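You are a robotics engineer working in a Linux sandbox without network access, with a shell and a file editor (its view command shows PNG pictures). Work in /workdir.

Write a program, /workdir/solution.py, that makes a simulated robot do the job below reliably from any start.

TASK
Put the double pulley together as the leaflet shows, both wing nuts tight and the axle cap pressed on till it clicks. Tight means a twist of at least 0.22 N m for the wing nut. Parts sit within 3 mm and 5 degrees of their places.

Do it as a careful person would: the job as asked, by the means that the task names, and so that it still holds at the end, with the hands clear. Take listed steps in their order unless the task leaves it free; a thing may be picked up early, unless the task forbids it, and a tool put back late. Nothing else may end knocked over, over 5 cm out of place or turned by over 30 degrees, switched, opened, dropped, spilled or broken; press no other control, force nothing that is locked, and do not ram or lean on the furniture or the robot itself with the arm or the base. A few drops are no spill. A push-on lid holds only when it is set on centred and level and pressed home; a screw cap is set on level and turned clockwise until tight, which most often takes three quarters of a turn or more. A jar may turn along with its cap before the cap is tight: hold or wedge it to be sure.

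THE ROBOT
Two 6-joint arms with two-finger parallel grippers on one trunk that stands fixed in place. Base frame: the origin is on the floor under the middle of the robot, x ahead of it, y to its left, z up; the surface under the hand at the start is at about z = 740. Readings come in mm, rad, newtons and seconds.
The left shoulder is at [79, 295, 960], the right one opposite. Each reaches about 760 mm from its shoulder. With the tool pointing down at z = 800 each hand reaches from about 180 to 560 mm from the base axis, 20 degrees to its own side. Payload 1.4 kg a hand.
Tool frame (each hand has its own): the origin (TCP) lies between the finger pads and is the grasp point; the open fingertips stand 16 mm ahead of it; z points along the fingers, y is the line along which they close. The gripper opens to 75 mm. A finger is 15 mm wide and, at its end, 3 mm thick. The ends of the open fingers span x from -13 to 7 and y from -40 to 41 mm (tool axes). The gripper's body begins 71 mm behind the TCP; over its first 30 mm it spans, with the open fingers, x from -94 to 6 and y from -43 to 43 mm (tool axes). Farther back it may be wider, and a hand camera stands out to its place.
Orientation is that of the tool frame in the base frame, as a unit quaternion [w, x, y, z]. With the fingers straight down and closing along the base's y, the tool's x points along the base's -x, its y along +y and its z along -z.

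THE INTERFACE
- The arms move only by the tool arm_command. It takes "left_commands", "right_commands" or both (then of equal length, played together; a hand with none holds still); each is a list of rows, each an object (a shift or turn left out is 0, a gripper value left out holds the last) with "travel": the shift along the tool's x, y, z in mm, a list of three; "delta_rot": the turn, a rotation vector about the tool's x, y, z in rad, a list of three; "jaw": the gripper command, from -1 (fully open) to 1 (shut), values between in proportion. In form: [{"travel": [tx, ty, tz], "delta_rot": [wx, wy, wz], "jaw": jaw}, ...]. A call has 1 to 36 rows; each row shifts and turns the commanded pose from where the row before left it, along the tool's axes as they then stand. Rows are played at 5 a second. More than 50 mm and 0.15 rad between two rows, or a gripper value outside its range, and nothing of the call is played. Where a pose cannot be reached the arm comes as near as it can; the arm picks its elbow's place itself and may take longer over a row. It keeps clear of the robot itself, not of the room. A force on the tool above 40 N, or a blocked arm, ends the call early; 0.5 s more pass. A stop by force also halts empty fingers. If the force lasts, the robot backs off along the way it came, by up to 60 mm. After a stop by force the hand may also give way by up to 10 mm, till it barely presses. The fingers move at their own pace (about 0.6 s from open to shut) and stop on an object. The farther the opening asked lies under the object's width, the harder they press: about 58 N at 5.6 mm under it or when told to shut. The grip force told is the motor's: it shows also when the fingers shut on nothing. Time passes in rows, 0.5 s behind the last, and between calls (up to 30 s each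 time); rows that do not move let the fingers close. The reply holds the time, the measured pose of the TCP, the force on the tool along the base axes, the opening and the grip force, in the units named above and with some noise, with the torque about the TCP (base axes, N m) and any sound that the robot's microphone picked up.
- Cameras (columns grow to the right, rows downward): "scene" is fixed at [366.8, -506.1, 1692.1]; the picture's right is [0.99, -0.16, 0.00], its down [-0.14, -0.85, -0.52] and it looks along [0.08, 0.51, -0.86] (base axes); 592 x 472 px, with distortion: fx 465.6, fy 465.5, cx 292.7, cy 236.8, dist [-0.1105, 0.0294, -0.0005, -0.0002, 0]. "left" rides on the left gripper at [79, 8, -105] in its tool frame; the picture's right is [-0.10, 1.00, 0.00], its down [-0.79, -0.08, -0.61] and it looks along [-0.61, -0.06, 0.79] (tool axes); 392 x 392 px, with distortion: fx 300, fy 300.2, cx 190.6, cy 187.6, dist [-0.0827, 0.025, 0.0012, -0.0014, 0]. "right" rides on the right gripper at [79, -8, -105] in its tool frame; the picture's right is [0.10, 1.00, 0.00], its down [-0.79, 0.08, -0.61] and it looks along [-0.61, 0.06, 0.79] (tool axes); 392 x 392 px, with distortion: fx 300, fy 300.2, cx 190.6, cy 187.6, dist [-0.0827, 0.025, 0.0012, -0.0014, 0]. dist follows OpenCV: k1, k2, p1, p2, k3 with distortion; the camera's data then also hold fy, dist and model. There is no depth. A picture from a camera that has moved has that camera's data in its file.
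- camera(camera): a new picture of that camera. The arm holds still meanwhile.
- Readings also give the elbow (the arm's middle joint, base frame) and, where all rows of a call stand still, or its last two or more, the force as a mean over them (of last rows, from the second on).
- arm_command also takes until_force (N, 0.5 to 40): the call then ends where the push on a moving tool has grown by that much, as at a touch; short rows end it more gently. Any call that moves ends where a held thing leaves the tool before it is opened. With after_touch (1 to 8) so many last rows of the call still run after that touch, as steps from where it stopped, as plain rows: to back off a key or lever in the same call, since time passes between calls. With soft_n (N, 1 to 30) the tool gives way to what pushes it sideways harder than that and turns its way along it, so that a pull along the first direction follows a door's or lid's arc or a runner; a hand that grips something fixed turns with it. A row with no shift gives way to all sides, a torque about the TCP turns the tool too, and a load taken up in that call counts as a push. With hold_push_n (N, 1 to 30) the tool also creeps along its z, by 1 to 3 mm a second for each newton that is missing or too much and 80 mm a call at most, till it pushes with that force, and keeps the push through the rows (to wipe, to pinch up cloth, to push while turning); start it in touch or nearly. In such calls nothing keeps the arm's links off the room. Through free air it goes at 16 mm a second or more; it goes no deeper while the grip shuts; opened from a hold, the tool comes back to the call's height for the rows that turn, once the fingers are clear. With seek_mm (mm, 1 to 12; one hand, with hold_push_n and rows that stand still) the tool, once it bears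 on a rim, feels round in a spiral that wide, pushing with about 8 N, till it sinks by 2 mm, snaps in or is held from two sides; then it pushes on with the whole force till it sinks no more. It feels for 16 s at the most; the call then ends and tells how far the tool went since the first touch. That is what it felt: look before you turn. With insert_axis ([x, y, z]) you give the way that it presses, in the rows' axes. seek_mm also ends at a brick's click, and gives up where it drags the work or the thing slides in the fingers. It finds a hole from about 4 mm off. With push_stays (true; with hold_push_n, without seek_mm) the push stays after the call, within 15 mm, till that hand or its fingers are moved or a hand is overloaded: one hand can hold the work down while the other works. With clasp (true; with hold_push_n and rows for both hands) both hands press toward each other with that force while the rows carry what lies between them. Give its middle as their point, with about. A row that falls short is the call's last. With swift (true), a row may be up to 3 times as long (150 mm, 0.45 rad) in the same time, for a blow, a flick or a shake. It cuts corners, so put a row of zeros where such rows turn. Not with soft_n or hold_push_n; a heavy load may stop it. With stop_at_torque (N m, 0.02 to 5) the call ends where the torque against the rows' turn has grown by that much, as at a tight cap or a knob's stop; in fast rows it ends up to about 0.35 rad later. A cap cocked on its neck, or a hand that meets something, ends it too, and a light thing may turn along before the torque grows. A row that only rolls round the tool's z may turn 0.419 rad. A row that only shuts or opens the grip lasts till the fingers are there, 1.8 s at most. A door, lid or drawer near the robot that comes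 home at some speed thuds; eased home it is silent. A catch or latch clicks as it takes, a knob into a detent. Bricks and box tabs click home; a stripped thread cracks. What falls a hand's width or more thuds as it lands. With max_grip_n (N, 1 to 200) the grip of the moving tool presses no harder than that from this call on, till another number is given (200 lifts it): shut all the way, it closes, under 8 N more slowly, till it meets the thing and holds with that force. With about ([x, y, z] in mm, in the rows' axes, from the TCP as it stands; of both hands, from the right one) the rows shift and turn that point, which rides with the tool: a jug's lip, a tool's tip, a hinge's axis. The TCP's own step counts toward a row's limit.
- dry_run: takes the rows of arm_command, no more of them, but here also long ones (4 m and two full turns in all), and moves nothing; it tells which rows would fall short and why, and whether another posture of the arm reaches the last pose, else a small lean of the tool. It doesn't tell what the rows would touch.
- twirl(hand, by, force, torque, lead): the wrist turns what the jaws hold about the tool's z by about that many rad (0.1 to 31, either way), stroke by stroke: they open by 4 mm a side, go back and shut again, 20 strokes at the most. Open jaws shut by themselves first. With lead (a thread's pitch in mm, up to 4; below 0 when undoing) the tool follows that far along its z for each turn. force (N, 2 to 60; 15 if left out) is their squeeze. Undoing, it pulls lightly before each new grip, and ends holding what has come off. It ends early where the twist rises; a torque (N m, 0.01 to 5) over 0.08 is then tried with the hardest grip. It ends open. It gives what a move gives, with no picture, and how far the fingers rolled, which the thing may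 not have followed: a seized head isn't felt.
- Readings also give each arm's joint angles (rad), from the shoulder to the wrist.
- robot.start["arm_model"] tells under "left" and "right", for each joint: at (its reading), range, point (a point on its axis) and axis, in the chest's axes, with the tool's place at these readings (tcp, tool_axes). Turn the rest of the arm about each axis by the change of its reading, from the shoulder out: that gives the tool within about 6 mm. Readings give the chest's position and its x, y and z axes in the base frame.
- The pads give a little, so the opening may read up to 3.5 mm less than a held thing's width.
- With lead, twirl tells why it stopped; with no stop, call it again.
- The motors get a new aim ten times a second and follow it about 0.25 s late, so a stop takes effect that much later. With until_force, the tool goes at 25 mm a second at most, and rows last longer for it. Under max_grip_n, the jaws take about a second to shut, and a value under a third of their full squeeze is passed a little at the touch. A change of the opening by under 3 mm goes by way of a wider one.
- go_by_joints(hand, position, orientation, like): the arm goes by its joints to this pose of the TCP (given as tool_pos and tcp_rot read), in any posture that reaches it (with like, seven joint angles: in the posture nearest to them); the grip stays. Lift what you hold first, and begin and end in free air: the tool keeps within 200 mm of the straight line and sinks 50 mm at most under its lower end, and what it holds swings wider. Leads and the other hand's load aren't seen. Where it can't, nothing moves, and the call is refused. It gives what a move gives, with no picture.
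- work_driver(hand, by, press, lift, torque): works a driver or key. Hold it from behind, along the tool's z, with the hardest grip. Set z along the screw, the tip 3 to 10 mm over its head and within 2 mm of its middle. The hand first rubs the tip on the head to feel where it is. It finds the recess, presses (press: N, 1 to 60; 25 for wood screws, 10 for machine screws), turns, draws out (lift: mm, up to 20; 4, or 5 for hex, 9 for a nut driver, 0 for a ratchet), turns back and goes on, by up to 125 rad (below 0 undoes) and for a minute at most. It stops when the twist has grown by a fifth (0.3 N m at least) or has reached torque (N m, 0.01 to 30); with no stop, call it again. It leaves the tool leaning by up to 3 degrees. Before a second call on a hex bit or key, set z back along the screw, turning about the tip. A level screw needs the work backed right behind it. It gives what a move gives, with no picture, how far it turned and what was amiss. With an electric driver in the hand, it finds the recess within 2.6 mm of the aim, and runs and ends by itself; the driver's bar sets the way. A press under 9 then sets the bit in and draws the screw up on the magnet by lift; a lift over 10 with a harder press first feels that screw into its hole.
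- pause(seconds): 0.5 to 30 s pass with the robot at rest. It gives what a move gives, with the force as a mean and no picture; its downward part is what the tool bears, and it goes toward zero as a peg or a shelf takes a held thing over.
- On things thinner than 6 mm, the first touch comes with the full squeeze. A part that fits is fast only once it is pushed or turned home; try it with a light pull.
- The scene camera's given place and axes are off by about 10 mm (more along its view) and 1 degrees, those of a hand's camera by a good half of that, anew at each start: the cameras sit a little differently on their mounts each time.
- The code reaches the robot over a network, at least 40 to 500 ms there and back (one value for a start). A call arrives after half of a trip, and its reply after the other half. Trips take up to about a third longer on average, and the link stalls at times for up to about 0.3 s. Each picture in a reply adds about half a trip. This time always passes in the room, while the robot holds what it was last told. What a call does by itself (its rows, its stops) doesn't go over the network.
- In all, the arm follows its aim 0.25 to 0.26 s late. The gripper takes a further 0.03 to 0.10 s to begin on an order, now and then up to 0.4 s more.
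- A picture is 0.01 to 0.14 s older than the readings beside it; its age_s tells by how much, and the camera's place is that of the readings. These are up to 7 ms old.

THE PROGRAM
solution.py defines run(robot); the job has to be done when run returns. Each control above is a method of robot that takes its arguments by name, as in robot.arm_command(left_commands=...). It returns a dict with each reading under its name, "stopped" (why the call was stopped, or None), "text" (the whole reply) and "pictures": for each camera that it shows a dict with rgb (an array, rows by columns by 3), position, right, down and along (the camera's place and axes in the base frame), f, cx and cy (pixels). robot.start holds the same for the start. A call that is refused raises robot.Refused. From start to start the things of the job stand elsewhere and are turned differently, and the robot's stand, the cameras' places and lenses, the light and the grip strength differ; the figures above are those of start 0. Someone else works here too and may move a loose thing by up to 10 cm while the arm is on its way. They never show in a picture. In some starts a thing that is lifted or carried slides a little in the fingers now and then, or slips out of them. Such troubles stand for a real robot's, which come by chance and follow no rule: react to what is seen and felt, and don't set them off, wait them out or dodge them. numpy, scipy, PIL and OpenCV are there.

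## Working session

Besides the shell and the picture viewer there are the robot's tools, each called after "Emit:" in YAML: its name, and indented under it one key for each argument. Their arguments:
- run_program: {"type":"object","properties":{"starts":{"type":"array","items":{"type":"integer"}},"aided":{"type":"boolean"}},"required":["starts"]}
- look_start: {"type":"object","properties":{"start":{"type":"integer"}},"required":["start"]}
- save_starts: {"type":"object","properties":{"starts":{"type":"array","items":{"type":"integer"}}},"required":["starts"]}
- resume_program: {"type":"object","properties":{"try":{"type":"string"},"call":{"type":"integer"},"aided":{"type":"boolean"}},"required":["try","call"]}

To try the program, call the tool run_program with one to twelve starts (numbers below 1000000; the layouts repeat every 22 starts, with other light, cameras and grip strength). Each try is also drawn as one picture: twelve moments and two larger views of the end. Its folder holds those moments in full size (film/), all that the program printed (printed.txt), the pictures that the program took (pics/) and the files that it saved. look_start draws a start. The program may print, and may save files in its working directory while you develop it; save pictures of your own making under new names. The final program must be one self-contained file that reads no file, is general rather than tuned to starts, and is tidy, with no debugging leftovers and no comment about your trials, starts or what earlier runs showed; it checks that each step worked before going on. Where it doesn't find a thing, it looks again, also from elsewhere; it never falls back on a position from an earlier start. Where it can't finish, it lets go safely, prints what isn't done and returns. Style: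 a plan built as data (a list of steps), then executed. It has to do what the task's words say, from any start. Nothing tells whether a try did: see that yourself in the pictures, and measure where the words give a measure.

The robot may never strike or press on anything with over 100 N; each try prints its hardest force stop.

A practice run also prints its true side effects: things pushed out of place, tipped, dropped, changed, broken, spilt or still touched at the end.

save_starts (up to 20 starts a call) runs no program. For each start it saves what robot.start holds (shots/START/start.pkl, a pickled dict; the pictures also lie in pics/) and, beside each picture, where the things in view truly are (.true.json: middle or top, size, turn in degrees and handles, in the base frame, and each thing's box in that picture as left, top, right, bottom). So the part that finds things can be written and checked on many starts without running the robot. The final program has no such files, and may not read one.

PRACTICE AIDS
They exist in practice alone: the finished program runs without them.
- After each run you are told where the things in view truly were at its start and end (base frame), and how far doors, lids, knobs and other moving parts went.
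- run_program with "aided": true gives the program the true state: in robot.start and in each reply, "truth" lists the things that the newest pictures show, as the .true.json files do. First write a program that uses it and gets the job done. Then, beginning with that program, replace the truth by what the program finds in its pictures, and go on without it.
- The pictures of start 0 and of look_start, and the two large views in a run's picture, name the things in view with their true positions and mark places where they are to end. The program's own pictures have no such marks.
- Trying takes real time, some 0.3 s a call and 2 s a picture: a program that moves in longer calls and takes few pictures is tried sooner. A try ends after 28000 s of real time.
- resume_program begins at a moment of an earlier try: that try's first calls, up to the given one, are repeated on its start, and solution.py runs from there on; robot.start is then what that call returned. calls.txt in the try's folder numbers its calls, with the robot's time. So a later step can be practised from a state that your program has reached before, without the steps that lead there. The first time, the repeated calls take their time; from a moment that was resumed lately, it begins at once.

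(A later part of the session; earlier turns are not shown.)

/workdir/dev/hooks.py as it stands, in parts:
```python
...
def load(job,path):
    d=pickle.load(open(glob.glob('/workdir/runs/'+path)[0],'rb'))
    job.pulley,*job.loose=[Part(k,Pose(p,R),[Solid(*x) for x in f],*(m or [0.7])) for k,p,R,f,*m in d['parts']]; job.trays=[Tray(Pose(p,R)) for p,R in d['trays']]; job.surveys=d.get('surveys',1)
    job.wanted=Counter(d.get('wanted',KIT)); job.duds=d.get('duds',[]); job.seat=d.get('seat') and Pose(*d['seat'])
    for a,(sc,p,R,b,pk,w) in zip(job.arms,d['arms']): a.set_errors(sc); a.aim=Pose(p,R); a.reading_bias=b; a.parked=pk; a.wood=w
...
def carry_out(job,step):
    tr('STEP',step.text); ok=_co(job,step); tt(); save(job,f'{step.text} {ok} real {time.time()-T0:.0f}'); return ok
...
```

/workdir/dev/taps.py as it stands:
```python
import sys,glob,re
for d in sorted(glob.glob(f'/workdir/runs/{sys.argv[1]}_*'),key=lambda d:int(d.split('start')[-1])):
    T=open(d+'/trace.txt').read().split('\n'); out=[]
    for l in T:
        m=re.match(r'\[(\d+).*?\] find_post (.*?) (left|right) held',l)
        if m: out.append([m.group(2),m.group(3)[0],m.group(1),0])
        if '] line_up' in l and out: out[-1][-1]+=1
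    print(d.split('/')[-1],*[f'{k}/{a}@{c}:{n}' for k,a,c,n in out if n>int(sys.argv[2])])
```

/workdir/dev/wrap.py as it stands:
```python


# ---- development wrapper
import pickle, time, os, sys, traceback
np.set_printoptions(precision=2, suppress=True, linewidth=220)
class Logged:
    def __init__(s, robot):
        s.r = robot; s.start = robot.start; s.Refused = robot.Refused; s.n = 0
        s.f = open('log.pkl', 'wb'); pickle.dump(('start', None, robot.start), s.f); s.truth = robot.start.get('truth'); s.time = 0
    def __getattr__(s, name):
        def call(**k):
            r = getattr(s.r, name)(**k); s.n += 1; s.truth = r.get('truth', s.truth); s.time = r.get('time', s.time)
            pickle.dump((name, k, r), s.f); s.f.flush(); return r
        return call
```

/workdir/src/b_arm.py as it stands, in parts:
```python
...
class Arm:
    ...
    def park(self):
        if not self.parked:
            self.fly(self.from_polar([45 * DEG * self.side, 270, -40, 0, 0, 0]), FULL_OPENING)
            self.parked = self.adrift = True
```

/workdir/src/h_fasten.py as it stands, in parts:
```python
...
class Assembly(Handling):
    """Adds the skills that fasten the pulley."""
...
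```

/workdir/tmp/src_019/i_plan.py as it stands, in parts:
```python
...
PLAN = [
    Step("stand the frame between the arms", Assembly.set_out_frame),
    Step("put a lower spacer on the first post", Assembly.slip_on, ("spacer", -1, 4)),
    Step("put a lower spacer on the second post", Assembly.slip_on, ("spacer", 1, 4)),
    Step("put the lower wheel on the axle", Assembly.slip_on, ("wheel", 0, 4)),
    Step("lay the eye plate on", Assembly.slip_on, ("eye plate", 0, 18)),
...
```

```bash
cd /workdir; cat dev/mk.sh dev/full.py dev/x9.py dev/x10.py; ls dev; cat dev/show.sh; cat runs/009_start4/printed.txt | head -50; cat dev/x2.py
```

```text
#!/bin/bash
cd /workdir
cat src/*.py dev/wrap.py dev/hooks.py $1 > solution.py; python -m pyflakes solution.py 2>/dev/null | grep -v "imported but unused\|redefinition"; python -m py_compile solution.py
_run=run
def run(robot):
    global ROBOT
    ROBOT=Logged(robot); _run(ROBOT)
def run(robot):
    global ROBOT
    ROBOT=robot=Logged(robot); job=Assembly(robot); load(job,'013_start4/ck_356.pkl'); job.choose('cap').pose=Pose([402,-154,744])
    for step in PLAN[9:]:
        if not carry_out(job,step): break
    for a in job.arms: a.park()
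def run(robot):
    global ROBOT,RING_OUT
    ROBOT=robot=Logged(robot); job=Assembly(robot); load(job,'019_start18/ck_654.pkl')
    L,R=job.arms
    # resync test
    for a in job.arms:
        a.park(); tr('lag at park',a.read_pose().p-a.aim.p)
        true=a.aim; a.shift(np.array([6,0,-8.]),turn=np.array([0,.02,0.02])); a.aim=true
        tr('lag with offset',a.read_pose().p-a.aim.p)
        q=Rotation.from_matrix(a.aim.R).as_quat(); t=robot.time
        a.reply=robot.go_by_joints(hand=a.name,position=a.aim.p.tolist(),orientation=[q[3],*q[:3]],like=list(a.reply[a.name+'_joint angles']))
        tr('after gbj',a.read_pose().p-a.aim.p,robot.time-t,a.reply['text'][:700])
        for swing,out,height,turn,lean in SURVEY[:12]:
            swing, turn = -a.side * DEG * np.array([swing, turn])
            a.go(Pose(at_height(a.base.p + out * direction(swing), height), attitude(swing + turn, lean * DEG, swing)))
        a.park()
    for post in (-1,1):
        arm=job.hover(post,WING_ROOM); holder=job.other(arm)
        for RING_OUT in (2,6,9,12):
            job.refit_pulley(arm.look(),job.pulley); tt()
            try: job.hold_ring(holder,-post)
            except Trouble as e: tr(e)
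            job.refit_pulley(arm.look(),job.pulley); tt()
            holder.shift(np.array([8.,0,0])); holder.shift(np.array([-8.,0,0]))
            holder.relax(); holder.set_jaws(holder.opening+20); holder.shift(-25*holder.pose.R[:,2])
base0.py
c1.py
c2.py
c3.py
c4.py
c5.py
c6.py
cap1.py
cases.py
cov.py
cov2.py
dims.py
drift.py
e1.py
e2.py
e3.py
e4.py
ed.py
f1.py
f2.py
full.py
g1.py
g2.py
g3.py
g4.py
h1.py
h2.py
h3.py
hooks.py
k1.py
k2.py
lay.py
ld.py
m.py
mk.sh
mont.py
n1.py
n2.py
n3.py
n4.py
n5.py
p1.py
pl2.py
pl3.py
plates.py
q1.py
r1.py
s1.py
s10.py
s2.py
s3.py
s4.py
s5.py
s6.py
s7.py
s8.py
s9.py
show.sh
sum.py
sync.py
t1.py
t2.py
t3.py
t4.py
taps.py
txt.py
vis0.py
wr.py
wrap.py
x1.py
x10.py
x2.py
x3.py
x4.py
x5.py
x6.py
x7.py
x8.py
x9.py
xbase.py
z1.py
z2.py
show () 
{ 
    awk -v a=$2 -v b=$3 '{n=substr($1,2)+0} n>=a&&n<=b' runs/${R:-018}_start$1/trace.txt | sed -E 's/ +/ /g; s/ [0-9]+s\]/]/' | cut -c1-${4:-130}
}
fit frame [-1.35  0.75  0.  ] 0.4118134152502863 0.5731792744950923
[30] t=69 at grasp l p [423.37 102.13 777.54] aim-read [ 0.52 -0.36 -0.34] F [-1.3 -0.6 -0.4] M [0.02, 0.04, -0.02] w 28.2 0.0  
   err [-0.28  1.38 -2.46]
[31] t=71 closed l p [423.67 102.13 777.74] aim-read [ 0.22 -0.36 -0.54] F [-0.5  0.2  0.5] M [-0.05, 0.14, -0.01] w 7.2 51.8  
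[32] t=73 lifted l p [422.53 103.43 859.21] aim-read [ 1.18 -1.32 10.73] F [-1.5  1.9 -2.3] M [-0.04, -0.03, -0.05] w 7.2 52.1  
   held [-1.37  0.   37.73] -> [-1.48 -0.33 37.43] turn [-0.    0.    0.35] 0.58
   truth lifted frame [424. 101. 820.] 36.0 tilt 0
[37] t=83 frame down l p [288.41   0.02 781.01] aim-read [0. 0. 0.] F [-0.1  0.5 -0.9] M [-0.01, 0.05, 0.04] w 7.1 52.0 stopped in row 4 (left hand): the force on the tool changed by as much as was asked; the commanded pose now lies on the row's line, as far along as the tool got 
err [-0.38 -0.33  3.57]
   frame [289.59   0.45 742.6 ] 90.14 d [-0.14  0.8   2.6 ] 0.57
   truth set frame [291.   1. 740.] 90.0 tilt 0
fit spacer [ 0.55 -0.65  0.  ] 0.0 0.6144688191693624
[50] t=105 at grasp r p [ 299.03 -282.84  759.9 ] aim-read [-1.17  2.59  0.18] F [-0.2  0.4  6. ] M [-0.08, 0.0, -0.06] w 36.2 0.0  
   err [-0.52 -0.19  0.9 ]
[51] t=107 closed r p [ 299.82 -282.58  760.25] aim-read [-1.97  2.29 -0.22] F [-0.2 -1.2  1.9] M [0.03, 0.02, 0.02] w 14.6 51.7  
[52] t=109 lifted r p [ 300.51 -283.9   865.64] aim-read [-0.71  1.38  4.41] F [ 0.4  0.1 -0.3] M [0.02, -0.04, -0.01] w 14.6 52.0  
   held [ 0.2   0.   20.25] -> [-0.94  0.43 20.95] turn [ 0. -0.  0.] 0.65
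   frame [288.78   0.79 745.  ] 90.21 d [-0.8   0.33  2.4 ] 0.52
   err [ 2.49 -1.43 -3.25]
   held [-0.94  0.43 20.95] -> [-0.75  0.52 20.65] turn [-0. -0.  0.] 0.63
   frame [288.79   0.53 745.3 ] 90.03 d [ 0.   -0.26  0.3 ] 0.54
   err [-0.39 -0.3  -0.46]
   err [-1.07 -1.08 -0.96]
   err [-0.28  0.1  -0.58]
   err [ 0.2   1.16 -0.45]
[63] t=124 down 48.0 r p [288.94 -49.73 815.82] aim-read [-3.2   2.37  1.82] F [ 0.1  0.6 -0.6] M [-0.01, 0.0, 0.0] w 14.6 52.1  
   err [0.8  0.26 1.87]
[64] t=125 down 40.0 r p [288.24 -49.49 813.  ] aim-read [-3.28  1.89 -5.34] F [-0.2 -1.3  6.5] M [-0.08, -0.03, -0.01] w 14.6 52.3  
   err [0.11 0.49 7.06]
[65] t=127 down 7 r p [285.94 -51.3  815.07] aim-read [0. 0. 0.] F [-0.2 -2.2  0.1] M [0.05, 0.0, 0.03] w 14.6 52.8 stopped in row 5 (right hand): the force on the tool changed by as much as was asked; the commanded pose now lies on the row's line, as far along as the tool got 
   err [-2.2  -1.31 42.12]
[66] t=145 seek r p [287.62 -50.29 812.95] aim-read [0. 0. 0.] F [ 0.   0.2 10. ] M [-0.05, 0.01, 0.01] w 14.6 52.1  
: [-0.05, 0.01, 0.01]
right_width: 14.6
right_gripper_force: 52.1
right_joint angles: [0.756, 0.513, 0.0, 1.885, 0.679, 1.545, 0.782]
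right_elbow: [169.0, -196.9, 1190.0]
right joints allow a turn about the tool's z of: [1.222, -2.967]
the right tool went since the first touch: [0.1, 0.5, 0.0]
chest position: [-0.1, 0.2, 960.0]
chest axes: [[1.0, 0.0, 0.0001], [0.0, 1.0, 0.0], [-0.0001, 0.0, 1.0]]
   err [-0.51 -0.31 -5.  ]
[67] t=147 down r p [285.49 -50.49 815.8 ] aim-read [0. 0. 0.] F [0.7 0.1 1.7] M [-0.04, 0.07, -0.01] w 14.6 51.8 stopped in row 6 (right hand): the force on the tool changed by as much as was asked; the commanded pose now lies on the row's line, as far along as the tool got 
[68] t=149 opened r p [286.54 -49.43 814.18] aim-read [-1.1 -1.1  1.5] F [-0.1  0.3 -0.5] M [0.04, 0.03, 0.03] w 25.6 0.1  
   frame [289.43   0.14 744.4 ] 90.08 d [ 0.64 -0.39 -0.9 ] 0.48
   truth placed spacer [204. -43. 737.] 104.0 tilt 90
   truth  frame [291.   1. 740.] 90.0 tilt 0
fit spacer [-0.7  -1.75  0.  ] 0.0 0.5690175437018211
[78] t=163 at grasp r p [ 554.38 -156.4   763.91] aim-read [-2.69 -2.24 -4.  ] F [-2.3 -0.6  0.1] M [-0.01, -0.02, 0.01] w 35.6 0.0  
   err [0.08 1.35 0.91]
def run(robot):
    x=X(robot); L,R=x.arms.values()
    L.park(); R.park(); x.r.camera(camera='scene'); T0=list(x.r.truth)
    things=lambda kind:[truepose(t) for t in T0 if KIND.get(t['name'])==kind]
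    fr=things('frame')[0]; a=L if fr.p[1]>0 else R
    h0=a.bearing_of(fr.p); h=fr.yaw+np.pi/2+np.pi*round(wrapped(h0-fr.yaw-np.pi/2)/np.pi)
    held=x.pick(a,'frame',fr,h); a.wait(); v=a.look(); held=x.see_held(a,'frame',held,v)
    g=max([Pose([290,0,740],spin(2,y))@held.inverse() for y in(np.pi/2,-np.pi/2)],key=a.room)
    a.go(Pose(at_height(g.p,870),g.R),g+25*UP); a.steer(g+10*UP); a.steer(g+-3*UP,travel=4,until_force=6); x.st(a,'frame down'); print('err',a.pose.p-g.p)
    x.frame=a.pose@held; x.frame=Pose(at_height(x.frame.p,740),spin(2,x.frame.yaw)); a.wait(3,opening=30); a.steer(a.pose+45*UP); a.wait(); v=a.look(); x.see_frame(v); x.tell('set','frame',x.frame.p)
    a.go(a.pose+40*UP); a.park()
    p=min(things('spacer'),key=lambda p:apart(p.p,R.base.p)); a=R
    held=x.pick(R,'spacer',p,tip=-6); held.p[2]=16.0
    goal=lambda z: Pose(x.frame([-50,0,z])+held.p[2]*UP,attitude(0))@Pose([-held.p[0],-held.p[1],0])
    g=goal(90); a.go(Pose(at_height(g.p,870),g.R),g)
    offs=[(0,0)]*4+[(1.2,0),(-1.2,0),(0,1.2),(0,-1.2),(2,0),(-2,0),(0,2),(0,-2),(3,0),(0,3),(-3,0),(0,-3)]
    for i,o in enumerate(offs):
        o=np.r_[o,0]
        a.steer(goal(66)); a.wait(); v=a.look()
        pp,sc=fit_outline([v],SHAPES['spacer'],v.tool@held,4); held=v.tool.inverse()@pp; x.see_frame(v,[(SHAPES['spacer'],pp)]); print('TRIAL',i,o,'held',held.p)
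        if i==0: x.snap(v,[(x.solids,x.frame),(SHAPES['spacer'],pp)],'sp')
        for h in(59,56,54.5): a.steer(goal(h)+o)
        pre=a.pose.p-goal(52).p
        a.play([a.aim+-z*UP for z in np.arange(2,12,2)]); e=a.pose.p-goal(52).p; print('   pre',pre,'post',e,'F',a.force,'IN' if e[2]<-4 else 'out')
        if e[2]>-4:
            if i%2: a.wait(2,hold_push_n=4,seek_mm=9); txt=[l for l in a.reply['text'].split('\n') if 'touch' in l or 'stopped' in l]
            else:
                c=a.aim; a.play([c+direction(k*0.7)*min(5,1+k*0.16) for k in range(34)]+[c]); txt='own'
            e=a.pose.p-goal(52).p; print('   search',e,'F',a.force,'IN' if e[2]<-4 else 'out',txt,x.r.time)
        a.play([a.aim+z*UP for z in np.arange(6,43,6)])
    x.save('a'); print('END',x.r.n)
```

```bash
cd /workdir; cat dev/hooks.py | head -120; cat > dev/x11.py <<'E'
def run(robot):
    global ROBOT
    ROBOT=robot=Logged(robot); job=Assembly(robot); load(job,'019_start18/ck_654.pkl')
    for step in PLAN[11:]:
        if not carry_out(job,step): break
    for a in job.arms: a.park()
E
dev/mk.sh dev/x11.py
```

```text
START=int(os.getcwd().split('start')[-1].split('_')[0])
KIND={'pulley frame':'frame','brass spacer':'spacer','pulley wheel':'wheel','axle cap':'cap','wing nut':'wing nut','eye plate':'eye plate','cheek plate':'cheek plate'}
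TRACE=open('trace.txt','w'); ROBOT=None
def tr(*a): print(f'[{ROBOT.n} {ROBOT.time:.0f}s]',*a,file=TRACE,flush=True)
def truepose(t):
    p=Pose(at_height(t['centre'],t['foot_top_z'][0]),spin(2,t['yaw']*DEG))
    return p@Pose([7.5,0,0]) if t['name']=='eye plate' else p
def _overlay(v,solids,pose,covers,name,k=2):
    im=cv2.resize(v.rgb,None,fx=k,fy=k,interpolation=cv2.INTER_CUBIC); P,N=visible_edges(v,solids,pose,covers)
    for u in (v.pixels(P)+.5)*k-.5: cv2.circle(im,(int(u[0]*16),int(u[1]*16)),14,(0,255,0),-1,cv2.LINE_AA,4)
    cv2.imwrite(name+'.jpg',im[:,:,::-1],[1,85])
_fit=fit_outline; os.makedirs('ov',exist_ok=True)
def fit_outline(views,solids,pose,reach=4.0,turn=0.0,rise=0.0,covers=()):
    p,s=_fit(views,solids,pose,reach,turn,rise,covers)
    if reach==0.6: tr('   sits s=%.2f'%s); _overlay(views[0],solids,p,covers,f'ov/{ROBOT.n:04d}_sits')
    return p,s
def _log(view,part,p0,p,s,covers,tag):
    tr('   fit',part.kind,p.p,'%.1f'%np.degrees(p.yaw),'d',p.p-p0.p,'%.1f'%np.degrees(wrapped(p.yaw-p0.yaw)),'s=%.2f'%s,tag)
    _overlay(view,part.solids,p,covers,f'ov/{ROBOT.n:04d}_{part.kind.replace(" ","")}')
_bo=best_outline
def best_outline(view,part,guesses,reach,rise=0.0,covers=()):
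    p,s=_bo(view,part,guesses,reach,rise,covers)
    if reach!=4: _log(view,part,guesses[len(guesses)//2],p,s,covers,{2:'WIDE'}.get(reach,''))
    return p,s
_play=Arm.play
def _p(a,aims,opening=None,**o):
    try: return _play(a,aims,opening,**o)
    finally:
        r=a.reply; P=a.pose
        tr('     ',a.name[0],[f.name for f in traceback.extract_stack(limit=8) if f.name not in('move','shift','go','g','set_jaws','_p')][-1],len(aims),P.p,'h%.1f'%np.degrees(P.heading),'lag',a.read_pose().p-a.aim.p,'F',a.force,'Mz',r[a.name+'_moment'][2],'w',a.opening,(r['stopped'] or '')[:110],[l[:200] for l in r['text'].split('\n') if 'reach' in l or 'heard' in l] or '')
Arm.play=_p
def traced(cls,*names):
    for n in names:
        def w(f=getattr(cls,n),n=n):
            def g(s,*a,**k):
                tr(n,*[x.kind if isinstance(x,Part) else f'{x.arm.name} held {x.held.p} lean {np.degrees(np.arccos(-x.held.R[2,2])):.0f} cost {x.cost:.2f}' if isinstance(x,Grasp) else x for x in a if not isinstance(x,(Pose,View,Arm)) and not callable(x)])
                return f(s,*a,**k)
            return g
        setattr(cls,n,w())
def _pp(p): return (p.kind,p.pose.p,p.pose.R,[(x.circles,x.bottom,x.top,x.hole) for x in p.fitted],p.merit)
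def save(job,name):
    d=dict(name=name,parts=[_pp(p) for p in [job.pulley]+job.loose if p.pose],trays=[(t.pose.p,t.pose.R) for t in job.trays],arms=[(a.scores,a.aim.p,a.aim.R,a.reading_bias,a.parked,a.wood) for a in job.arms],wanted=dict(job.wanted),seat=job.seat and (job.seat.p,job.seat.R),duds=job.duds,surveys=job.surveys)
    pickle.dump(d,open(f'ck_{ROBOT.n}.pkl','wb')); tr('CHECKPOINT',name)
def load(job,path):
    d=pickle.load(open(glob.glob('/workdir/runs/'+path)[0],'rb'))
    job.pulley,*job.loose=[Part(k,Pose(p,R),[Solid(*x) for x in f],*(m or [0.7])) for k,p,R,f,*m in d['parts']]; job.trays=[Tray(Pose(p,R)) for p,R in d['trays']]; job.surveys=d.get('surveys',1)
    job.wanted=Counter(d.get('wanted',KIT)); job.duds=d.get('duds',[]); job.seat=d.get('seat') and Pose(*d['seat'])
    for a,(sc,p,R,b,pk,w) in zip(job.arms,d['arms']): a.set_errors(sc); a.aim=Pose(p,R); a.reading_bias=b; a.parked=pk; a.wood=w
import glob
traced(Handling,'pick_up','put_down','line_up','find_post','slide_down','free_hands')
traced(Assembly,'hold_ring','wring')
def tt(): tr('TRUTH',[(t['name'][:9],t['centre'][:2],t['yaw'],t['foot_top_z']) for t in ROBOT.truth or [] if apart(t['centre'],WORK_SPOT)<100])
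_sn=Assembly.see_nut
def see_nut(s,a,p):
    r=_sn(s,a,p); tr('NUT',r and (r[0],round(np.degrees(r[1])))); tt(); return r
Assembly.see_nut=see_nut
_sv=Handling.survey
def survey(s):
    try: _sv(s)
    finally:
        tr('SURVEY',*[f'{p.kind} {p.pose.p.round().astype(int)} {np.degrees(p.pose.yaw):.0f} m{p.merit:.2f};' for p in [s.pulley]+s.loose if p.pose]); save(s,'survey')
Handling.survey=survey
_co=carry_out; T0=time.time()
def carry_out(job,step):
    tr('STEP',step.text); ok=_co(job,step); tt(); save(job,f'{step.text} {ok} real {time.time()-T0:.0f}'); return ok
_print=print
def print(*a,**k):
    _print(*a,**k)
    if 'file' not in k: tr('PRINT',*a); tt()
```

Emit:
resume_program:
  try: "019_start18"
  call: 654
  aided: true

```text
start 18: the program ran to its end; ended at 1427 s after 201 calls; force stops 0; side effects: none; picture: runs/021_start18/film.png
truly, at the start (base frame, mm): pulley frame middle [317.0, 7.0, 766.0], turned 54.0 degrees; pulley wheel middle [433.0, -222.0, 750.0], turned -166.0 degrees; cheek plate middle [559.0, 391.0, 760.0], turned -84.0 degrees; eye plate middle [455.0, 382.0, 760.0], turned -84.0 degrees; brass spacer middle [335.0, -268.0, 747.0], turned -29.0 degrees; brass spacer middle [611.0, -219.0, 751.0], turned -73.0 degrees; pulley wheel middle [676.0, -230.0, 746.0], turned -51.0 degrees; brass spacer middle [657.0, -22.0, 747.0], turned 42.0 degrees; brass spacer middle [685.0, -81.0, 747.0], turned -77.0 degrees; wing nut middle [389.0, 131.0, 750.0], turned 44.0 degrees; wing nut middle [411.0, -371.0, 750.0], turned -111.0 degrees; axle cap middle [571.0, -60.0, 747.0], turned 9.0 degrees; plate tray middle [510.0, 382.0, 749.0], turned -84.0 degrees; wheel tray middle [518.0, -197.0, 747.0],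 turned -90.0 degrees
truly, at the end (base frame, mm): pulley frame middle [296.0, -1.0, 766.0], turned 82.0 degrees; pulley wheel middle [296.0, -1.0, 750.0], turned -114.0 degrees; cheek plate middle [295.0, -1.0, 778.0], turned 82.0 degrees; eye plate middle [297.0, 6.0, 760.0], turned -98.0 degrees; pulley wheel middle [295.0, -1.0, 768.0], turned -68.0 degrees; brass spacer middle [288.0, -51.0, 769.0], turned 53.0 degrees; wing nut middle [303.0, 48.0, 790.0], turned -138.0 degrees; wing nut middle [288.0, -51.0, 790.0], turned 134.0 degrees; axle cap middle [296.0, -1.0, 788.0], turned -67.0 degrees; plate tray middle [510.0, 382.0, 749.0], turned -84.0 degrees; wheel tray middle [517.0, -197.0, 747.0], turned -90.0 degrees
```

```bash
cd /workdir; cat runs/021_start18/printed.txt | tail; export R=021; . dev/show.sh; show 18 654 900 150 | grep -v " twist " | head -120
```

```text
(no output)
```

```bash
cd /workdir; ls runs/021_start18 | head -20; grep -v " twist " runs/021_start18/trace.txt | sed -E 's/ +/ /g; s/ [0-9]+s\]/]/' | cut -c1-140 | head -120
```

```text
calls.txt
ck_138.pkl
ck_183.pkl
ck_199.pkl
ck_70.pkl
film
film.png
log.pkl
ov
pics
printed.txt
solution.py
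trace.txt
[0] STEP tighten the first wing nut
[1] r rise 2 [266.2 -43.04 847.8 ] h-40.9 lag [-1.2 1.33 -2.18] F [-0.3 -0.9 -0.6] Mz 0.0 w 27.9 
[2] r fly 34 [ 248.91 -489.16 923.77] h-44.6 lag [-2. 1.78 3.75] F [-0.1 -0.1 -0.3] Mz -0.04 w 74.7 
[3] l fly 26 [301.33 47.65 831.41] h0.2 lag [2.73 2. 3.35] F [ 1.8 -1.4 0. ] Mz 0.02 w 51.5 
[4] fit frame [279.26 -0.64 738.5 ] -112.1 d [-0.67 0.07 -1.5 ] -0.2 s=0.53 
[5] l tighten 3 [299.25 48.09 837.05] h-0.0 lag [ 0.66 2.54 -2.95] F [ 0.8 -0.2 -0.5] Mz -0.05 w 51.5 
[5] hold_ring 1
[7] r fly 28 [247.87 -80.01 804.39] h67.5 lag [1.19 0.92 2.97] F [0.7 0.3 0.8] Mz -0.01 w 47.7 
[8] r steer 5 [245.52 -81.32 770.76] h68.1 lag [0.11 0.63 0.3 ] F [0.7 0.9 0.1] Mz -0.01 w 47.7 
[9] r steer 2 [246.08 -81.54 761.43] h67.9 lag [-0.44 0.06 0.31] F [0.1 0.6 0.2] Mz 0.04 w 47.7 
[10] r hold_ring 2 [246.05 -80.66 761. ] h68.0 lag [-0.44 0.96 -0.09] F [ 0.8 0.4 -0.2] Mz -0.03 w 27.0 
[11] r steer 15 [294.54 -85.71 762.09] h-269.4 lag [-5.28 1.84 1.01] F [-0.8 0.4 -0.3] Mz 0.01 w 27.0 
[12] r relax 2 [294.06 -84.71 762.28] h-269.2 lag [-0.5 1. 0.2] F [ 0.1 0.5 -0.3] Mz 0.02 w 27.0 
[13] l steer 3 [292.01 53.26 829.71] h-0.0 lag [ 0.02 3.74 -1.23] F [ 0.2 -0.7 0.1] Mz 0.02 w 51.5 
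[14] fit frame [294.19 -0.15 738.5 ] -89.0 d [ 0.91 -2.26 -1.5 ] 0.2 s=0.52 
[14] NUT (np.float64(46.0), 70)
[14] TRUTH [('pulley fr', [295.0, -1.0], 91.0, [740.0, 792.0]), ('pulley wh', [294.0, -1.0], -106.0, [744.0, 757.0]), ('cheek pla', [295.0, 
[15] l steer 4 [294.81 49.44 804.82] h-0.0 lag [1.72 3.64 1.91] F [ 1.2 -0.7 0. ] Mz 0.0 w 51.5 
[16] l touch_down 3 [295.21 49.28 802.33] h-0.0 lag [2.12 3.44 3.41] F [ 0. -0.3 0.9] Mz 0.0 w 51.5 
[17] l touch_down 3 [295.01 49.02 798.9 ] h-0.0 lag [1.92 3.14 4.01] F [ 0.3 -0.6 -0.2] Mz 0.0 w 51.5 
[18] l touch_down 3 [294.5 48.67 795.29] h-0.0 lag [1.42 2.74 4.41] F [0. 0. 0.8] Mz 0.02 w 51.5 
[19] l touch_down 3 [294.6 48.77 795.09] h-0.0 lag [1.52 2.84 8.21] F [-0.6 0.5 3.7] Mz -0.01 w 51.5 
[20] l steer 2 [293.63 49.84 795.33] h0.1 lag [1.8 2.75 2.96] F [-1. 1.1 0.3] Mz -0.01 w 51.5 
[46] wring -0.8201490372303756 0.04
[47] l wring 2 [291.36 51.2 799.86] h-116.0 lag [0.2 0.1 0.1] F [ 0.3 0.5 -0.4] Mz 0.0 w 13.9 
[48] l wring 2 [291.67 50.85 799.86] h-119.3 lag [ 0.5 -0.3 0.1] F [-0.3 0. 0.6] Mz 0.22 w 13.9 
[49] l wring 2 [291.28 51.31 799.82] h-125.1 lag [0.1 0.1 0. ] F [-1.2 0.2 -0.1] Mz 0.22 w 13.9 
[50] l wring 2 [291.7 51.07 799.98] h-130.5 lag [ 0.5 -0.2 0.1] F [ 1. -0.3 1.5] Mz 0.28 w 13.9 
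[51] l wring 2 [291.63 51.2 799.84] h-134.8 lag [ 0.4 -0.1 -0.1] F [-0.2 -2.3 1.1] Mz 0.3 w 13.9 
[52] l wring 2 [291.65 51.34 799.87] h-138.4 lag [ 0.4 0. -0.1] F [-0.3 -0.5 1.7] Mz 0.31 w 13.9 
[53] l wring 2 [291.47 51.36 799.91] h-141.3 lag [ 0.2 0. -0.1] F [ 0.5 -0.2 2. ] Mz 0.3 w 13.9 
[54] l wring 2 [291.5 51.39 799.76] h-144.9 lag [ 0.2 0. -0.3] F [0.2 0. 2.7] Mz 0.33 w 13.9 
[55] l wring 2 [291.43 51.51 799.72] h-148.1 lag [ 0.1 0.1 -0.4] F [ 0.3 -0.5 2.8] Mz 0.29 w 13.9 
[56] l relax 2 [291.33 51.9 799.7 ] h-147.6 lag [-0.1 0.4 0. ] F [-0.4 -0.3 0.3] Mz 0.06 w 13.9 
[57] wring -0.8201490372303756 0.04
[58] l wring 2 [290.14 50.96 800.31] h32.6 lag [-3.23 1.16 -0.98] F [-0.1 -0.6 0.3] Mz -0.02 w 13.9 
[59] l wring 2 [290.08 51.05 800.35] h28.8 lag [-3.23 1.26 -0.88] F [-0.9 0.4 -0.8] Mz 0.21 w 13.9 
[60] l wring 2 [296.11 50.27 800.66] h23.5 lag [ 2.87 0.46 -0.48] F [-0.1 -0.5 -0.3] Mz 0.41 w 13.9 
[61] l wring 2 [295.89 49.77 800.95] h22.7 lag [ 2.67 -0.04 -0.18] F [-0.4 -0.4 0.6] Mz 0.33 w 13.9 
[62] l relax 2 [296.51 50.67 800.56] h23.4 lag [ 0.6 0.9 -0.4] F [-0.9 -0.1 0. ] Mz 0.06 w 13.9 
[63] l tighten 2 [296.51 50.38 800.55] h23.4 lag [ 0.6 0.6 -0.4] F [-0.3 0.9 -0.5] Mz -0.02 w 51.8 
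[64] l tighten 4 [296.3 49.28 830.72] h23.4 lag [ 0.4 -0.1 -2.3] F [0.4 0. 0.2] Mz -0.01 w 51.8 
[65] r relax 2 [291.86 -83.05 761.93] h-269.3 lag [-2.2 1.7 -0.3] F [-0.5 0.2 -0.7] Mz -0.03 w 27.0 
[66] r tighten 2 [291.77 -82.83 762.04] h-269.1 lag [-2.3 1.9 -0.2] F [-0.2 0.5 -0.1] Mz -0.03 w 47.1 
[67] r tighten 4 [295.59 -99.7 777.22] h-268.9 lag [ 0.67 2.93 -2.17] F [ 0.4 0.2 -0.6] Mz -0.06 w 47.1 
[68] r rise 5 [293.26 -99.1 846.09] h-268.7 lag [-2.32 0.64 -3.86] F [ 2.1 0.8 -0.7] Mz 0.03 w 47.1 
[69] r fly 27 [ 253.23 -490.77 919.95] h-44.4 lag [ 2.3 0.18 -0.05] F [-0.6 -0.3 -0.1] Mz -0.01 w 75.0 
[70] fit frame [296.34 1.12 738.5 ] -93.6 d [ 2.16 1.27 -1.5 ] -4.5 s=0.47 
[70] NUT (np.float64(42.0), 47)
[70] TRUTH [('pulley fr', [298.0, 0.0], 87.0, [740.0, 792.0]), ('pulley wh', [298.0, 1.0], -109.0, [744.0, 757.0]), ('cheek pla', [298.0, 0.
[70] TRUTH [('pulley fr', [298.0, 0.0], 87.0, [740.0, 792.0]), ('pulley wh', [298.0, 1.0], -109.0, [744.0, 757.0]), ('cheek pla', [298.0, 0.
[70] CHECKPOINT tighten the first wing nut True real 538
[70] STEP tighten the second wing nut
[71] l rise 2 [297.43 48.13 848.66] h23.6 lag [ 1.07 -1.03 -1.32] F [ 0.1 -1.4 -0.7] Mz 0.01 w 51.8 
[73] l fly 30 [250.07 490.87 920.8 ] h44.9 lag [-0.85 -0.05 0.84] F [-0.1 -0.5 0.2] Mz 0.02 w 75.0 
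[75] r fly 26 [292. -48.49 828.08] h-0.1 lag [-1.22 0.27 1.58] F [-0.4 -0.2 0.1] Mz 0.0 w 52.1 
[76] fit frame [297.69 2.15 739.5 ] -92.4 d [ 1.35 1.03 -0.5 ] 1.2 s=0.52 
[77] r tighten 3 [291.27 -49.07 834.8 ] h-0.1 lag [-1.97 -0.43 -3.73] F [-0.2 0.4 0.1] Mz -0.02 w 52.1 
[77] hold_ring -1
[79] l fly 29 [303.25 98.92 802.81] h-92.2 lag [1.58 1.45 1.23] F [-0.2 0.2 0.1] Mz 0.03 w 62.0 
[80] l steer 4 [302.75 97.44 773.79] h-92.2 lag [2.66 1.4 1.44] F [ 1. 0.4 -0.7] Mz 0.03 w 62.0 
[81] l steer 3 [301.13 97.41 761.05] h-92.6 lag [2.09 1.33 0.92] F [0.3 0.6 0.4] Mz 0.0 w 62.0 
[82] l hold_ring 2 [300.48 97.45 760.35] h-92.5 lag [1.49 1.33 0.22] F [-0.2 0.1 1.1] Mz 0.03 w 40.9 
[83] r steer 2 [296.66 -45.84 834.16] h0.1 lag [-0.92 1.48 2.94] F [ 0. 0.2 -0.7] Mz 0.01 w 52.1 
[84] fit frame [299.14 0.57 739.8 ] -93.6 d [ 1.44 -1.58 -0.2 ] -1.2 s=0.51 
[84] NUT (np.float64(47.0), 158)
[84] TRUTH [('pulley fr', [299.0, 0.0], 86.0, [740.0, 792.0]), ('pulley wh', [299.0, 1.0], -110.0, [744.0, 757.0]), ('cheek pla', [298.0, 0.
[85] r steer 5 [296.69 -49.06 802.2 ] h-0.1 lag [-0.15 1.65 2.24] F [-0.4 0.8 -0.3] Mz 0.0 w 52.1 
[86] r touch_down 3 [296.89 -48.82 798.29] h-0.0 lag [0.05 1.95 2.34] F [ 1.1 -0.8 0.2] Mz 0.02 w 52.1 
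[87] r touch_down 3 [297.4 -48.35 796.58] h-0.0 lag [0.55 2.45 4.64] F [-0.1 -0.7 1.6] Mz 0.01 w 52.1 
[88] r touch_down 3 [297.49 -48.45 796.28] h-0.0 lag [0.65 2.35 8.34] F [ 0.3 -1.1 5.2] Mz 0.01 w 51.8 
[89] r steer 2 [297.3 -48.35 796.68] h0.1 lag [1.95 3.41 3.26] F [0.2 0. 2.8] Mz 0.02 w 52.1 
[115] wring 0.8155496040210664 0.04
[116] r wring 2 [289.36 -47.57 802.01] h-32.1 lag [0.2 0. 0. ] F [-0.5 0.6 -0.5] Mz 0.01 w 13.9 
[117] r wring 2 [289.52 -47.27 802.12] h-36.0 lag [0.5 0.2 0.1] F [1. 0.5 0.7] Mz 0.21 w 13.9 
[118] r wring 2 [288.81 -47.23 802.13] h-41.8 lag [0. 0.1 0.1] F [-0.2 -0.2 0.7] Mz 0.21 w 13.9 
[119] r wring 2 [288.34 -47.06 802.45] h-47.6 lag [-0.3 0.1 0.4] F [ 2.3 2.2 -0.1] Mz 0.35 w 13.9 
[120] r wring 2 [288.77 -46.88 802.35] h-50.0 lag [0.2 0.2 0.3] F [1.5 2.2 0.4] Mz 0.2 w 13.9 
[121] r wring 2 [288.72 -46.68 802.27] h-56.1 lag [0.3 0.2 0.2] F [-0.2 0.1 1. ] Mz 0.24 w 13.9 
[122] r relax 2 [288.43 -46.99 801.98] h-55.8 lag [-0.3 -0.3 -0.3] F [-2. 0.1 0.8] Mz 0.01 w 13.9 
[123] wring 0.8155496040210664 0.04
[124] r wring 2 [295.22 -54.02 800.62] h-235.7 lag [-0.75 -4.71 -2.21] F [-0.6 -0.7 0.7] Mz 0.15 w 13.9 
[125] r wring 2 [293.52 -53.94 801.4 ] h-239.7 lag [-2.55 -4.51 -1.41] F [-0.9 -2.1 -0.4] Mz 0.4 w 13.9 
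[126] r wring 2 [293.34 -54.59 801.2 ] h-241.1 lag [-2.75 -5.11 -1.61] F [-0.6 -1.9 -0.4] Mz 0.29 w 13.9 
[127] r wring 2 [292.8 -54.89 801.58] h-244.6 lag [-3.35 -5.31 -1.21] F [-0.3 -1.3 0.1] Mz 0.3 w 13.9 
[128] r wring 2 [291.96 -54.8 801.86] h-248.0 lag [-4.25 -5.11 -0.91] F [ 0.4 -0.9 0. ] Mz 0.33 w 13.9 
[129] r wring 2 [291.49 -55.19 801.66] h-250.5 lag [-4.75 -5.41 -1.11] F [-1.1 -1.5 0.3] Mz 0.33 w 13.9 
[130] r relax 2 [290.99 -55.26 801.34] h-249.9 lag [-0.5 -0.1 -0.3] F [-0.2 -2.8 -0.4] Mz 0.12 w 13.9 
[131] r tighten 2 [291.49 -55.57 801.76] h-250.1 lag [ 0. -0.4 0.1] F [ 0.2 -0.3 -0.6] Mz -0.03 w 52.1 
[132] r tighten 4 [292.44 -55.09 830.53] h-250.2 lag [ 1. -0.4 -3.2] F [ 0.2 0.7 -0.5] Mz 0.03 w 52.1 
[133] l relax 2 [304.2 98.03 760.66] h-92.3 lag [3.7 0.6 0.3] F [-0.1 0.1 -0.2] Mz 0.03 w 40.6 
[134] l tighten 2 [303.88 97.94 760.66] h-92.3 lag [3.4 0.5 0.3] F [-0.6 -0.5 0.1] Mz 0.02 w 60.5 
[135] l tighten 4 [303.85 118.28 774.75] h-92.0 lag [ 1.99 1.98 -1.62] F [-0.8 -1.1 -0.2] Mz -0.03 w 60.5 
[136] l rise 5 [304.59 119.4 847.7 ] h-92.2 lag [ 0.68 1.11 -2.29] F [ 0.6 0. -0.2] Mz 0.0 w 60.5 
[137] l fly 28 [253.15 490.55 922.46] h45.1 lag [ 2.25 -0.35 2.34] F [ 0.8 0.2 -0.1] Mz -0.03 w 74.4 
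[138] fit frame [296.37 -0.59 739.8 ] -98.4 d [-2.76 -1.16 -0.2 ] -4.7 s=0.46 
[138] NUT (np.float64(40.0), 134)
[138] TRUTH [('pulley fr', [296.0, -1.0], 81.0, [740.0, 792.0]), ('pulley wh', [296.0, 0.0], -114.0, [744.0, 757.0]), ('cheek pla', [295.0, 
[138] TRUTH [('pulley fr', [296.0, -1.0], 81.0, [740.0, 792.0]), ('pulley wh', [296.0, 0.0], -114.0, [744.0, 757.0]), ('cheek pla', [295.0, 
[138] CHECKPOINT tighten the second wing nut True real 1198
[138] STEP set the cap on the axle
[138] pick_up cap right held [ 2.5 0. 17.3] lean 18 cost 6.46
[139] r rise 2 [293.07 -56.15 847.53] h-250.3 lag [ 0.35 -1.1 -2.47] F [-0.9 0.4 -0.4] Mz 0.0 w 52.1 
[141] r fly 18 [567.14 -60.41 793.98] h35.6 lag [1.4 1.29 4.78] F [ 0. -0.8 1. ] Mz -0.01 w 27.9 
[142] fit cap [569.88 -63.31 740. ] 0.0 d [ 1.75 -3.3 0. ] 0.0 s=0.53 
[143] r steer 4 [566.47 -64.11 771.32] h35.0 lag [0.42 2.24 2.77] F [-0.4 1.5 1.5] Mz -0.04 w 27.9 
[144] r steer 2 [566.79 -64.2 770.01] h35.5 lag [-0.29 3. 9.56] F [-2.8 -0.9 1.4] Mz -0.02 w 27.9 
[145] r touch_down 3 [566.89 -64.2 770.11] h35.4 lag [-0.19 3. 13.66] F [-0.9 0.4 4.3] Mz -0.03 w 27.9 
[145] pick_up cap right held [ 4.7 0. 17.12] lean 32 cost 6.61
[146] r rise 7 [558.14 -68.37 848.1 ] h35.4 lag [ 1.22 0.49 -1.86] F [ 2.7 1.5 -0.9] Mz 0.0 w 27.9 
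[147] r fly 13 [571.42 -66.1 797.17] h84.7 lag [2. 2.28 8.17] F [-0.4 0.5 0.3] Mz -0.02 w 36.0 
[148] fit cap [571.51 -62.01 740. ] 0.0 d [1.63 1.3 0. ] 0.0 s=0.56 
[149] r steer 4 [570.18 -66.95 769.77] h85.1 lag [1.18 2.33 4.91] F [-0.1 0. 1.2] Mz -0.01 w 36.0 
[150] r steer 2 [570.77 -68.48 762.86] h85.0 lag [0.87 0.89 4.76] F [-1. -0.4 0. ] Mz -0.02 w 36.0 
[151] r touch_down 3 [569.87 -69.11 757.36] h85.1 lag [-0.03 0.29 3.26] F [0.5 0.1 0.1] Mz 0.0 w 36.0 
[152] r touch_down 3 [570.06 -69.11 756.76] h85.0 lag [0.17 0.29 6.66] F [-1.5 -0.1 1. ] Mz 0.0 w 36.0 
[153] r touch_down 3 [570.36 -69.02 757.16] h85.1 lag [ 0.47 0.39 11.06] F [ 1.7 -0.2 2.9] Mz -0.02 w 36.0 
[154] r pick_up 2 [573.02 -67.35 756.44] h84.9 lag [ 3.17 2.09 10.36] F [-0.4 -0.9 2.7] Mz 0.01 w 16.7 
[154] put_down cap right held [ 4.42 0. 16.51] lean 33 cost 6.61
[155] r rise 7 [572.34 -67.41 849.87] h85.1 lag [ 2.01 1.18 -0.04] F [-0.6 -0.6 -0.1] Mz 0.01 w 16.7 
```

```bash
cd /workdir; cat dev/pl3.py; python dev/pl3.py 019_start34 366 1100 | head -60; python dev/taps.py 019 2 | head -40; grep -A1 "search\|TRIAL" runs/00[89]*/printed.txt runs/01[01]*/printed.txt 2>/dev/null | grep "search" | cut -c1-220 | head -20
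```

```text
exec(open('/workdir/dev/ld.py').read())
import re
run=sys.argv[1]; a,b=int(sys.argv[2]),int(sys.argv[3]); L=readlog(run)
T=open(f'/workdir/runs/{run}/trace.txt').read().split('\n')
for i,l in enumerate(T):
    m=re.match(r'\[(\d+) .*fit (\w+ plate) \[(.*?)\] (\S+)',l)
    if m and a<=int(m.group(1))<=b and 'fit frame' in T[i+1]:
        n=int(m.group(1)); tr={t['name']:t for t in L[n][2]['truth']}; f=re.search(r'frame \[(.*?)\] (\S+)',T[i+1])
        p=np.array(m.group(3).split(),float); q=np.array(f.group(1).split(),float)
        tp,tf=tr[m.group(2)],tr['pulley frame']; P,F=truepose(tp),truepose(tf)
        k=next(x for x in T[i:] if re.search(r'find_post +\d+ \[',x)); z=re.search(r'\[\s*([-\d.]+) +([-\d.]+) +([-\d.]+) *\] h(\S+)',k[8:]).groups()
        print(n,'rel err',((p-q)-(P.p-F.p))[:2].round(1),'yaw %.1f/%.0f  %.1f/%.0f'%(float(m.group(4)),tp['yaw'],float(f.group(2)),tf['yaw']),'tilt',tp['tilt'],tp['foot_top_z'],'z %.1f'%p[2],'tap off',(np.array(z[:2],float)-q[:2]).round(1),z[2],z[3])
371 rel err [0.6 1.7] yaw 90.1/90  -90.3/90 tilt 1 [802.0, 809.0] z 802.4 tap off [ 1.8 -1.1] 800.09 -90.2
379 rel err [0.4 1.4] yaw 89.9/90  -90.4/90 tilt 1 [803.0, 809.0] z 803.3 tap off [ 2.7 -2.2] 800.4 -90.5
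390 rel err [0.5 0.9] yaw 89.6/89  -90.3/90 tilt 1 [799.0, 809.0] z 800.8 tap off [ 2. -1.] 800.69 -90.2
399 rel err [0.8 0.9] yaw 89.9/90  -90.5/90 tilt 1 [800.0, 809.0] z 801.4 tap off [ 1.2 -0.9] 800.21 -90.3
409 rel err [0.6 0.6] yaw 89.4/89  -90.4/90 tilt 0 [803.0, 808.0] z 802.5 tap off [ 1.9 -1.9] 800.61 -90.3
417 rel err [-0.2  1.4] yaw 89.6/89  -90.5/90 tilt 2 [799.0, 809.0] z 800.5 tap off [ 2.9 -0.9] 799.97 -90.3
426 rel err [0.8 1.2] yaw 89.5/89  -90.4/90 tilt 1 [803.0, 811.0] z 803.6 tap off [ 0.5 -1.8] 800.35 -90.6
435 rel err [0.4 0.7] yaw 89.7/89  -90.4/90 tilt 1 [803.0, 810.0] z 802.9 tap off [ 3.8 -3.3] 801.18 -90.3
443 rel err [0.2 0.4] yaw 89.4/89  -90.2/90 tilt 1 [803.0, 812.0] z 803.6 tap off [1.9 0.5] 800.4 -89.9
451 rel err [0.1 0.9] yaw 89.5/89  -90.4/90 tilt 1 [802.0, 810.0] z 802.7 tap off [ 0.8 -3. ] 800.67 -90.2
460 rel err [-0.   0.3] yaw 89.6/89  -90.4/90 tilt 1 [803.0, 810.0] z 803.0 tap off [ 3.  -0.3] 800.65 -90.0
469 rel err [0. 1.] yaw 89.7/90  -90.5/90 tilt 1 [800.0, 809.0] z 801.1 tap off [-0.4  0.1] 800.83 -90.2
478 rel err [0.8 0.9] yaw 89.1/89  -90.5/90 tilt 1 [802.0, 808.0] z 801.9 tap off [ 3.4 -3.4] 800.47 -90.3
486 rel err [0.9 1.2] yaw 89.6/89  -90.4/90 tilt 1 [801.0, 809.0] z 802.1 tap off [2.3 1.5] 799.95 -90.2
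605 rel err [-0.1  1.3] yaw 89.7/90  -89.6/90 tilt 1 [800.0, 809.0] z 801.3 tap off [ 0.1 -2.2] 807.02 -89.9
613 rel err [0.1 0.8] yaw 90.6/90  -90.4/90 tilt 1 [801.0, 810.0] z 802.2 tap off [ 0.8 -1.5] 806.61 -90.4
621 rel err [0.  1.5] yaw 89.2/89  -90.5/90 tilt 1 [804.0, 811.0] z 804.6 tap off [ 1.5 -2.1] 806.82 -90.9
631 rel err [-0.7  0.6] yaw 89.8/90  -90.2/90 tilt 1 [805.0, 811.0] z 804.4 tap off [-0.3 -2.7] 806.85 -90.5
641 rel err [-0.6  0.7] yaw 89.7/90  -90.2/90 tilt 2 [802.0, 812.0] z 803.5 tap off [ 1.1 -3.4] 806.47 -90.1
649 rel err [-0.6  0.9] yaw 89.8/90  -90.5/90 tilt 2 [800.0, 810.0] z 801.1 tap off [ 1.6 -0.4] 806.16 -90.9
659 rel err [-0.5  0.5] yaw 89.8/90  -90.4/90 tilt 2 [801.0, 811.0] z 802.2 tap off [-0.1 -2.4] 806.66 -90.9
670 rel err [-0.3  1.4] yaw 89.4/89  -90.4/90 tilt 1 [804.0, 812.0] z 804.7 tap off [ 2.2 -4.2] 806.8 -90.5
679 rel err [0.3 1.5] yaw 89.4/89  -90.5/90 tilt 1 [804.0, 812.0] z 804.6 tap off [ 0.3 -1.5] 806.89 -90.6
688 rel err [-0.5  1. ] yaw 89.3/89  -90.2/90 tilt 1 [805.0, 813.0] z 805.0 tap off [-0.6 -3.4] 806.83 -90.2
696 rel err [-0.1  1.3] yaw 89.5/89  -90.3/90 tilt 1 [804.0, 811.0] z 803.8 tap off [ 2.1 -2.3] 806.63 -90.3
705 rel err [0.4 0.8] yaw 89.9/90  -90.3/90 tilt 2 [801.0, 810.0] z 802.2 tap off [-2.3 -1.3] 806.58 -90.6
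713 rel err [-0.6  1.3] yaw 90.2/90  -90.1/90 tilt 2 [800.0, 810.0] z 801.4 tap off [ 1.3 -4.2] 807.04 -90.3
722 rel err [0.1 0.9] yaw 90.1/90  -90.2/90 tilt 1 [805.0, 812.0] z 804.2 tap off [1.4 0.4] 806.12 -90.3
843 rel err [-0.1  1.2] yaw 90.4/90  -90.6/90 tilt 1 [801.0, 809.0] z 802.1 tap off [ 0.2 -0.9] 806.88 -90.7
853 rel err [-0.3  0.7] yaw 89.2/89  -90.4/90 tilt 1 [801.0, 810.0] z 802.3 tap off [0.  0.2] 807.03 -90.4
862 rel err [-0.6  1. ] yaw 89.4/89  -90.5/90 tilt 1 [800.0, 809.0] z 801.7 tap off [1.1 0.4] 806.66 -90.5
870 rel err [-0.9  0.8] yaw 89.3/89  -90.5/90 tilt 1 [805.0, 813.0] z 804.9 tap off [-0.4  0.4] 806.77 -90.7
879 rel err [0.  0.5] yaw 89.4/89  -90.4/90 tilt 1 [804.0, 811.0] z 804.1 tap off [ 0.7 -2.3] 807.04 -90.4
887 rel err [-0.1  0.7] yaw 89.6/89  -90.6/90 tilt 2 [799.0, 810.0] z 800.4 tap off [1.7 1.8] 806.69 -90.6
896 rel err [-0.   0.8] yaw 89.2/89  -90.5/90 tilt 2 [802.0, 812.0] z 803.3 tap off [-0.5  0.3] 807.67 -90.6
905 rel err [-0.3  0.7] yaw 89.4/89  -90.4/90 tilt 2 [802.0, 812.0] z 803.3 tap off [ 1.3 -0.8] 807.56 -90.4
914 rel err [-0.2  1. ] yaw 89.3/89  -90.5/90 tilt 2 [801.0, 810.0] z 802.1 tap off [-0.7  0.6] 806.81 -90.6
922 rel err [-0.5  1.3] yaw 89.5/89  -90.5/90 tilt 1 [806.0, 814.0] z 805.8 tap off [-0.1 -1.5] 807.37 -90.6
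932 rel err [-0.7  0.6] yaw 89.7/90  -90.5/90 tilt 1 [804.0, 812.0] z 804.1 tap off [2.3 1.7] 806.74 -90.5
942 rel err [-0.3  1.4] yaw 89.7/89  -90.4/90 tilt 1 [804.0, 812.0] z 804.2 tap off [-1.3  0.3] 806.62 -90.4
950 rel err [-0.4  0.8] yaw 89.3/89  -90.4/90 tilt 1 [801.0, 810.0] z 802.1 tap off [ 1.1 -2.9] 806.9 -90.7
958 rel err [-0.2  0.7] yaw 89.7/89  -90.3/90 tilt 1 [804.0, 812.0] z 804.4 tap off [2.1 1.8] 806.58 -90.6
1081 rel err [0.2 1.3] yaw 90.1/90  -89.9/90 tilt 1 [801.0, 809.0] z 801.9 tap off [-0.1  0.5] 801.69 -90.3
019_start0 eye plate/l@571:3
019_start2 spacer/l@143:4 cheek plate/l@358:3
019_start7 cheek plate/l@665:14 wing nut/r@805:3 wing nut/r@871:4
019_start9 eye plate/l@228:8
019_start15 wing nut/r@528:3
019_start16
019_start18 spacer/r@118:4 cheek plate/l@535:6
019_start19 spacer/r@260:5 cheek plate/l@406:3
019_start20
019_start21 spacer/r@290:4 wheel/r@348:5
019_start26 wheel/r@198:3 cheek plate/l@367:3 wing nut/r@409:5
019_start34 eye plate/l@366:14 eye plate/l@600:14 eye plate/l@838:14
runs/010_start4/printed.txt:   search [-2.08  0.45 -8.65] F [-0.6 -0.4 -0.6] IN own 82.3
runs/010_start4/printed.txt:   search [  4.16  -0.12 -13.31] F [-0.2  0.6  0.7] IN ['the right tool went since the first touch: [3.3, -1.2, -14.8]', 'stopped in row 2 (right hand): it sank and bears again, or is held fro
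runs/010_start4/printed.txt:   search [0.41 0.85 1.82] F [-0.1 -2.1  6.2] out own 148.9
runs/010_start4/printed.txt:   search [-0.63  2.11  0.71] F [-1.4 -1.2  5. ] out own 178.2
runs/010_start4/printed.txt:   search [ -8.34  -0.54 -45.72] F [ 0.9 -0.1 -0.5] IN ['the right tool went since the first touch: [-7.2, 0.5, -47.7]', 'stopped in row 2 (right hand): it sank and bears again, or is held fro
runs/010_start4/printed.txt:   search [2.77 1.26 0.96] F [-1.4 -1.1  1.5] out own 221.0
runs/010_start4/printed.txt:   search [-14.58  -4.81 -46.22] F [-0.5 -0.2 -0.4] IN ['the right tool went since the first touch: [-16.0, -4.2, -47.7]', 'stopped in row 2 (right hand): it sank and bears again, or is held f
```

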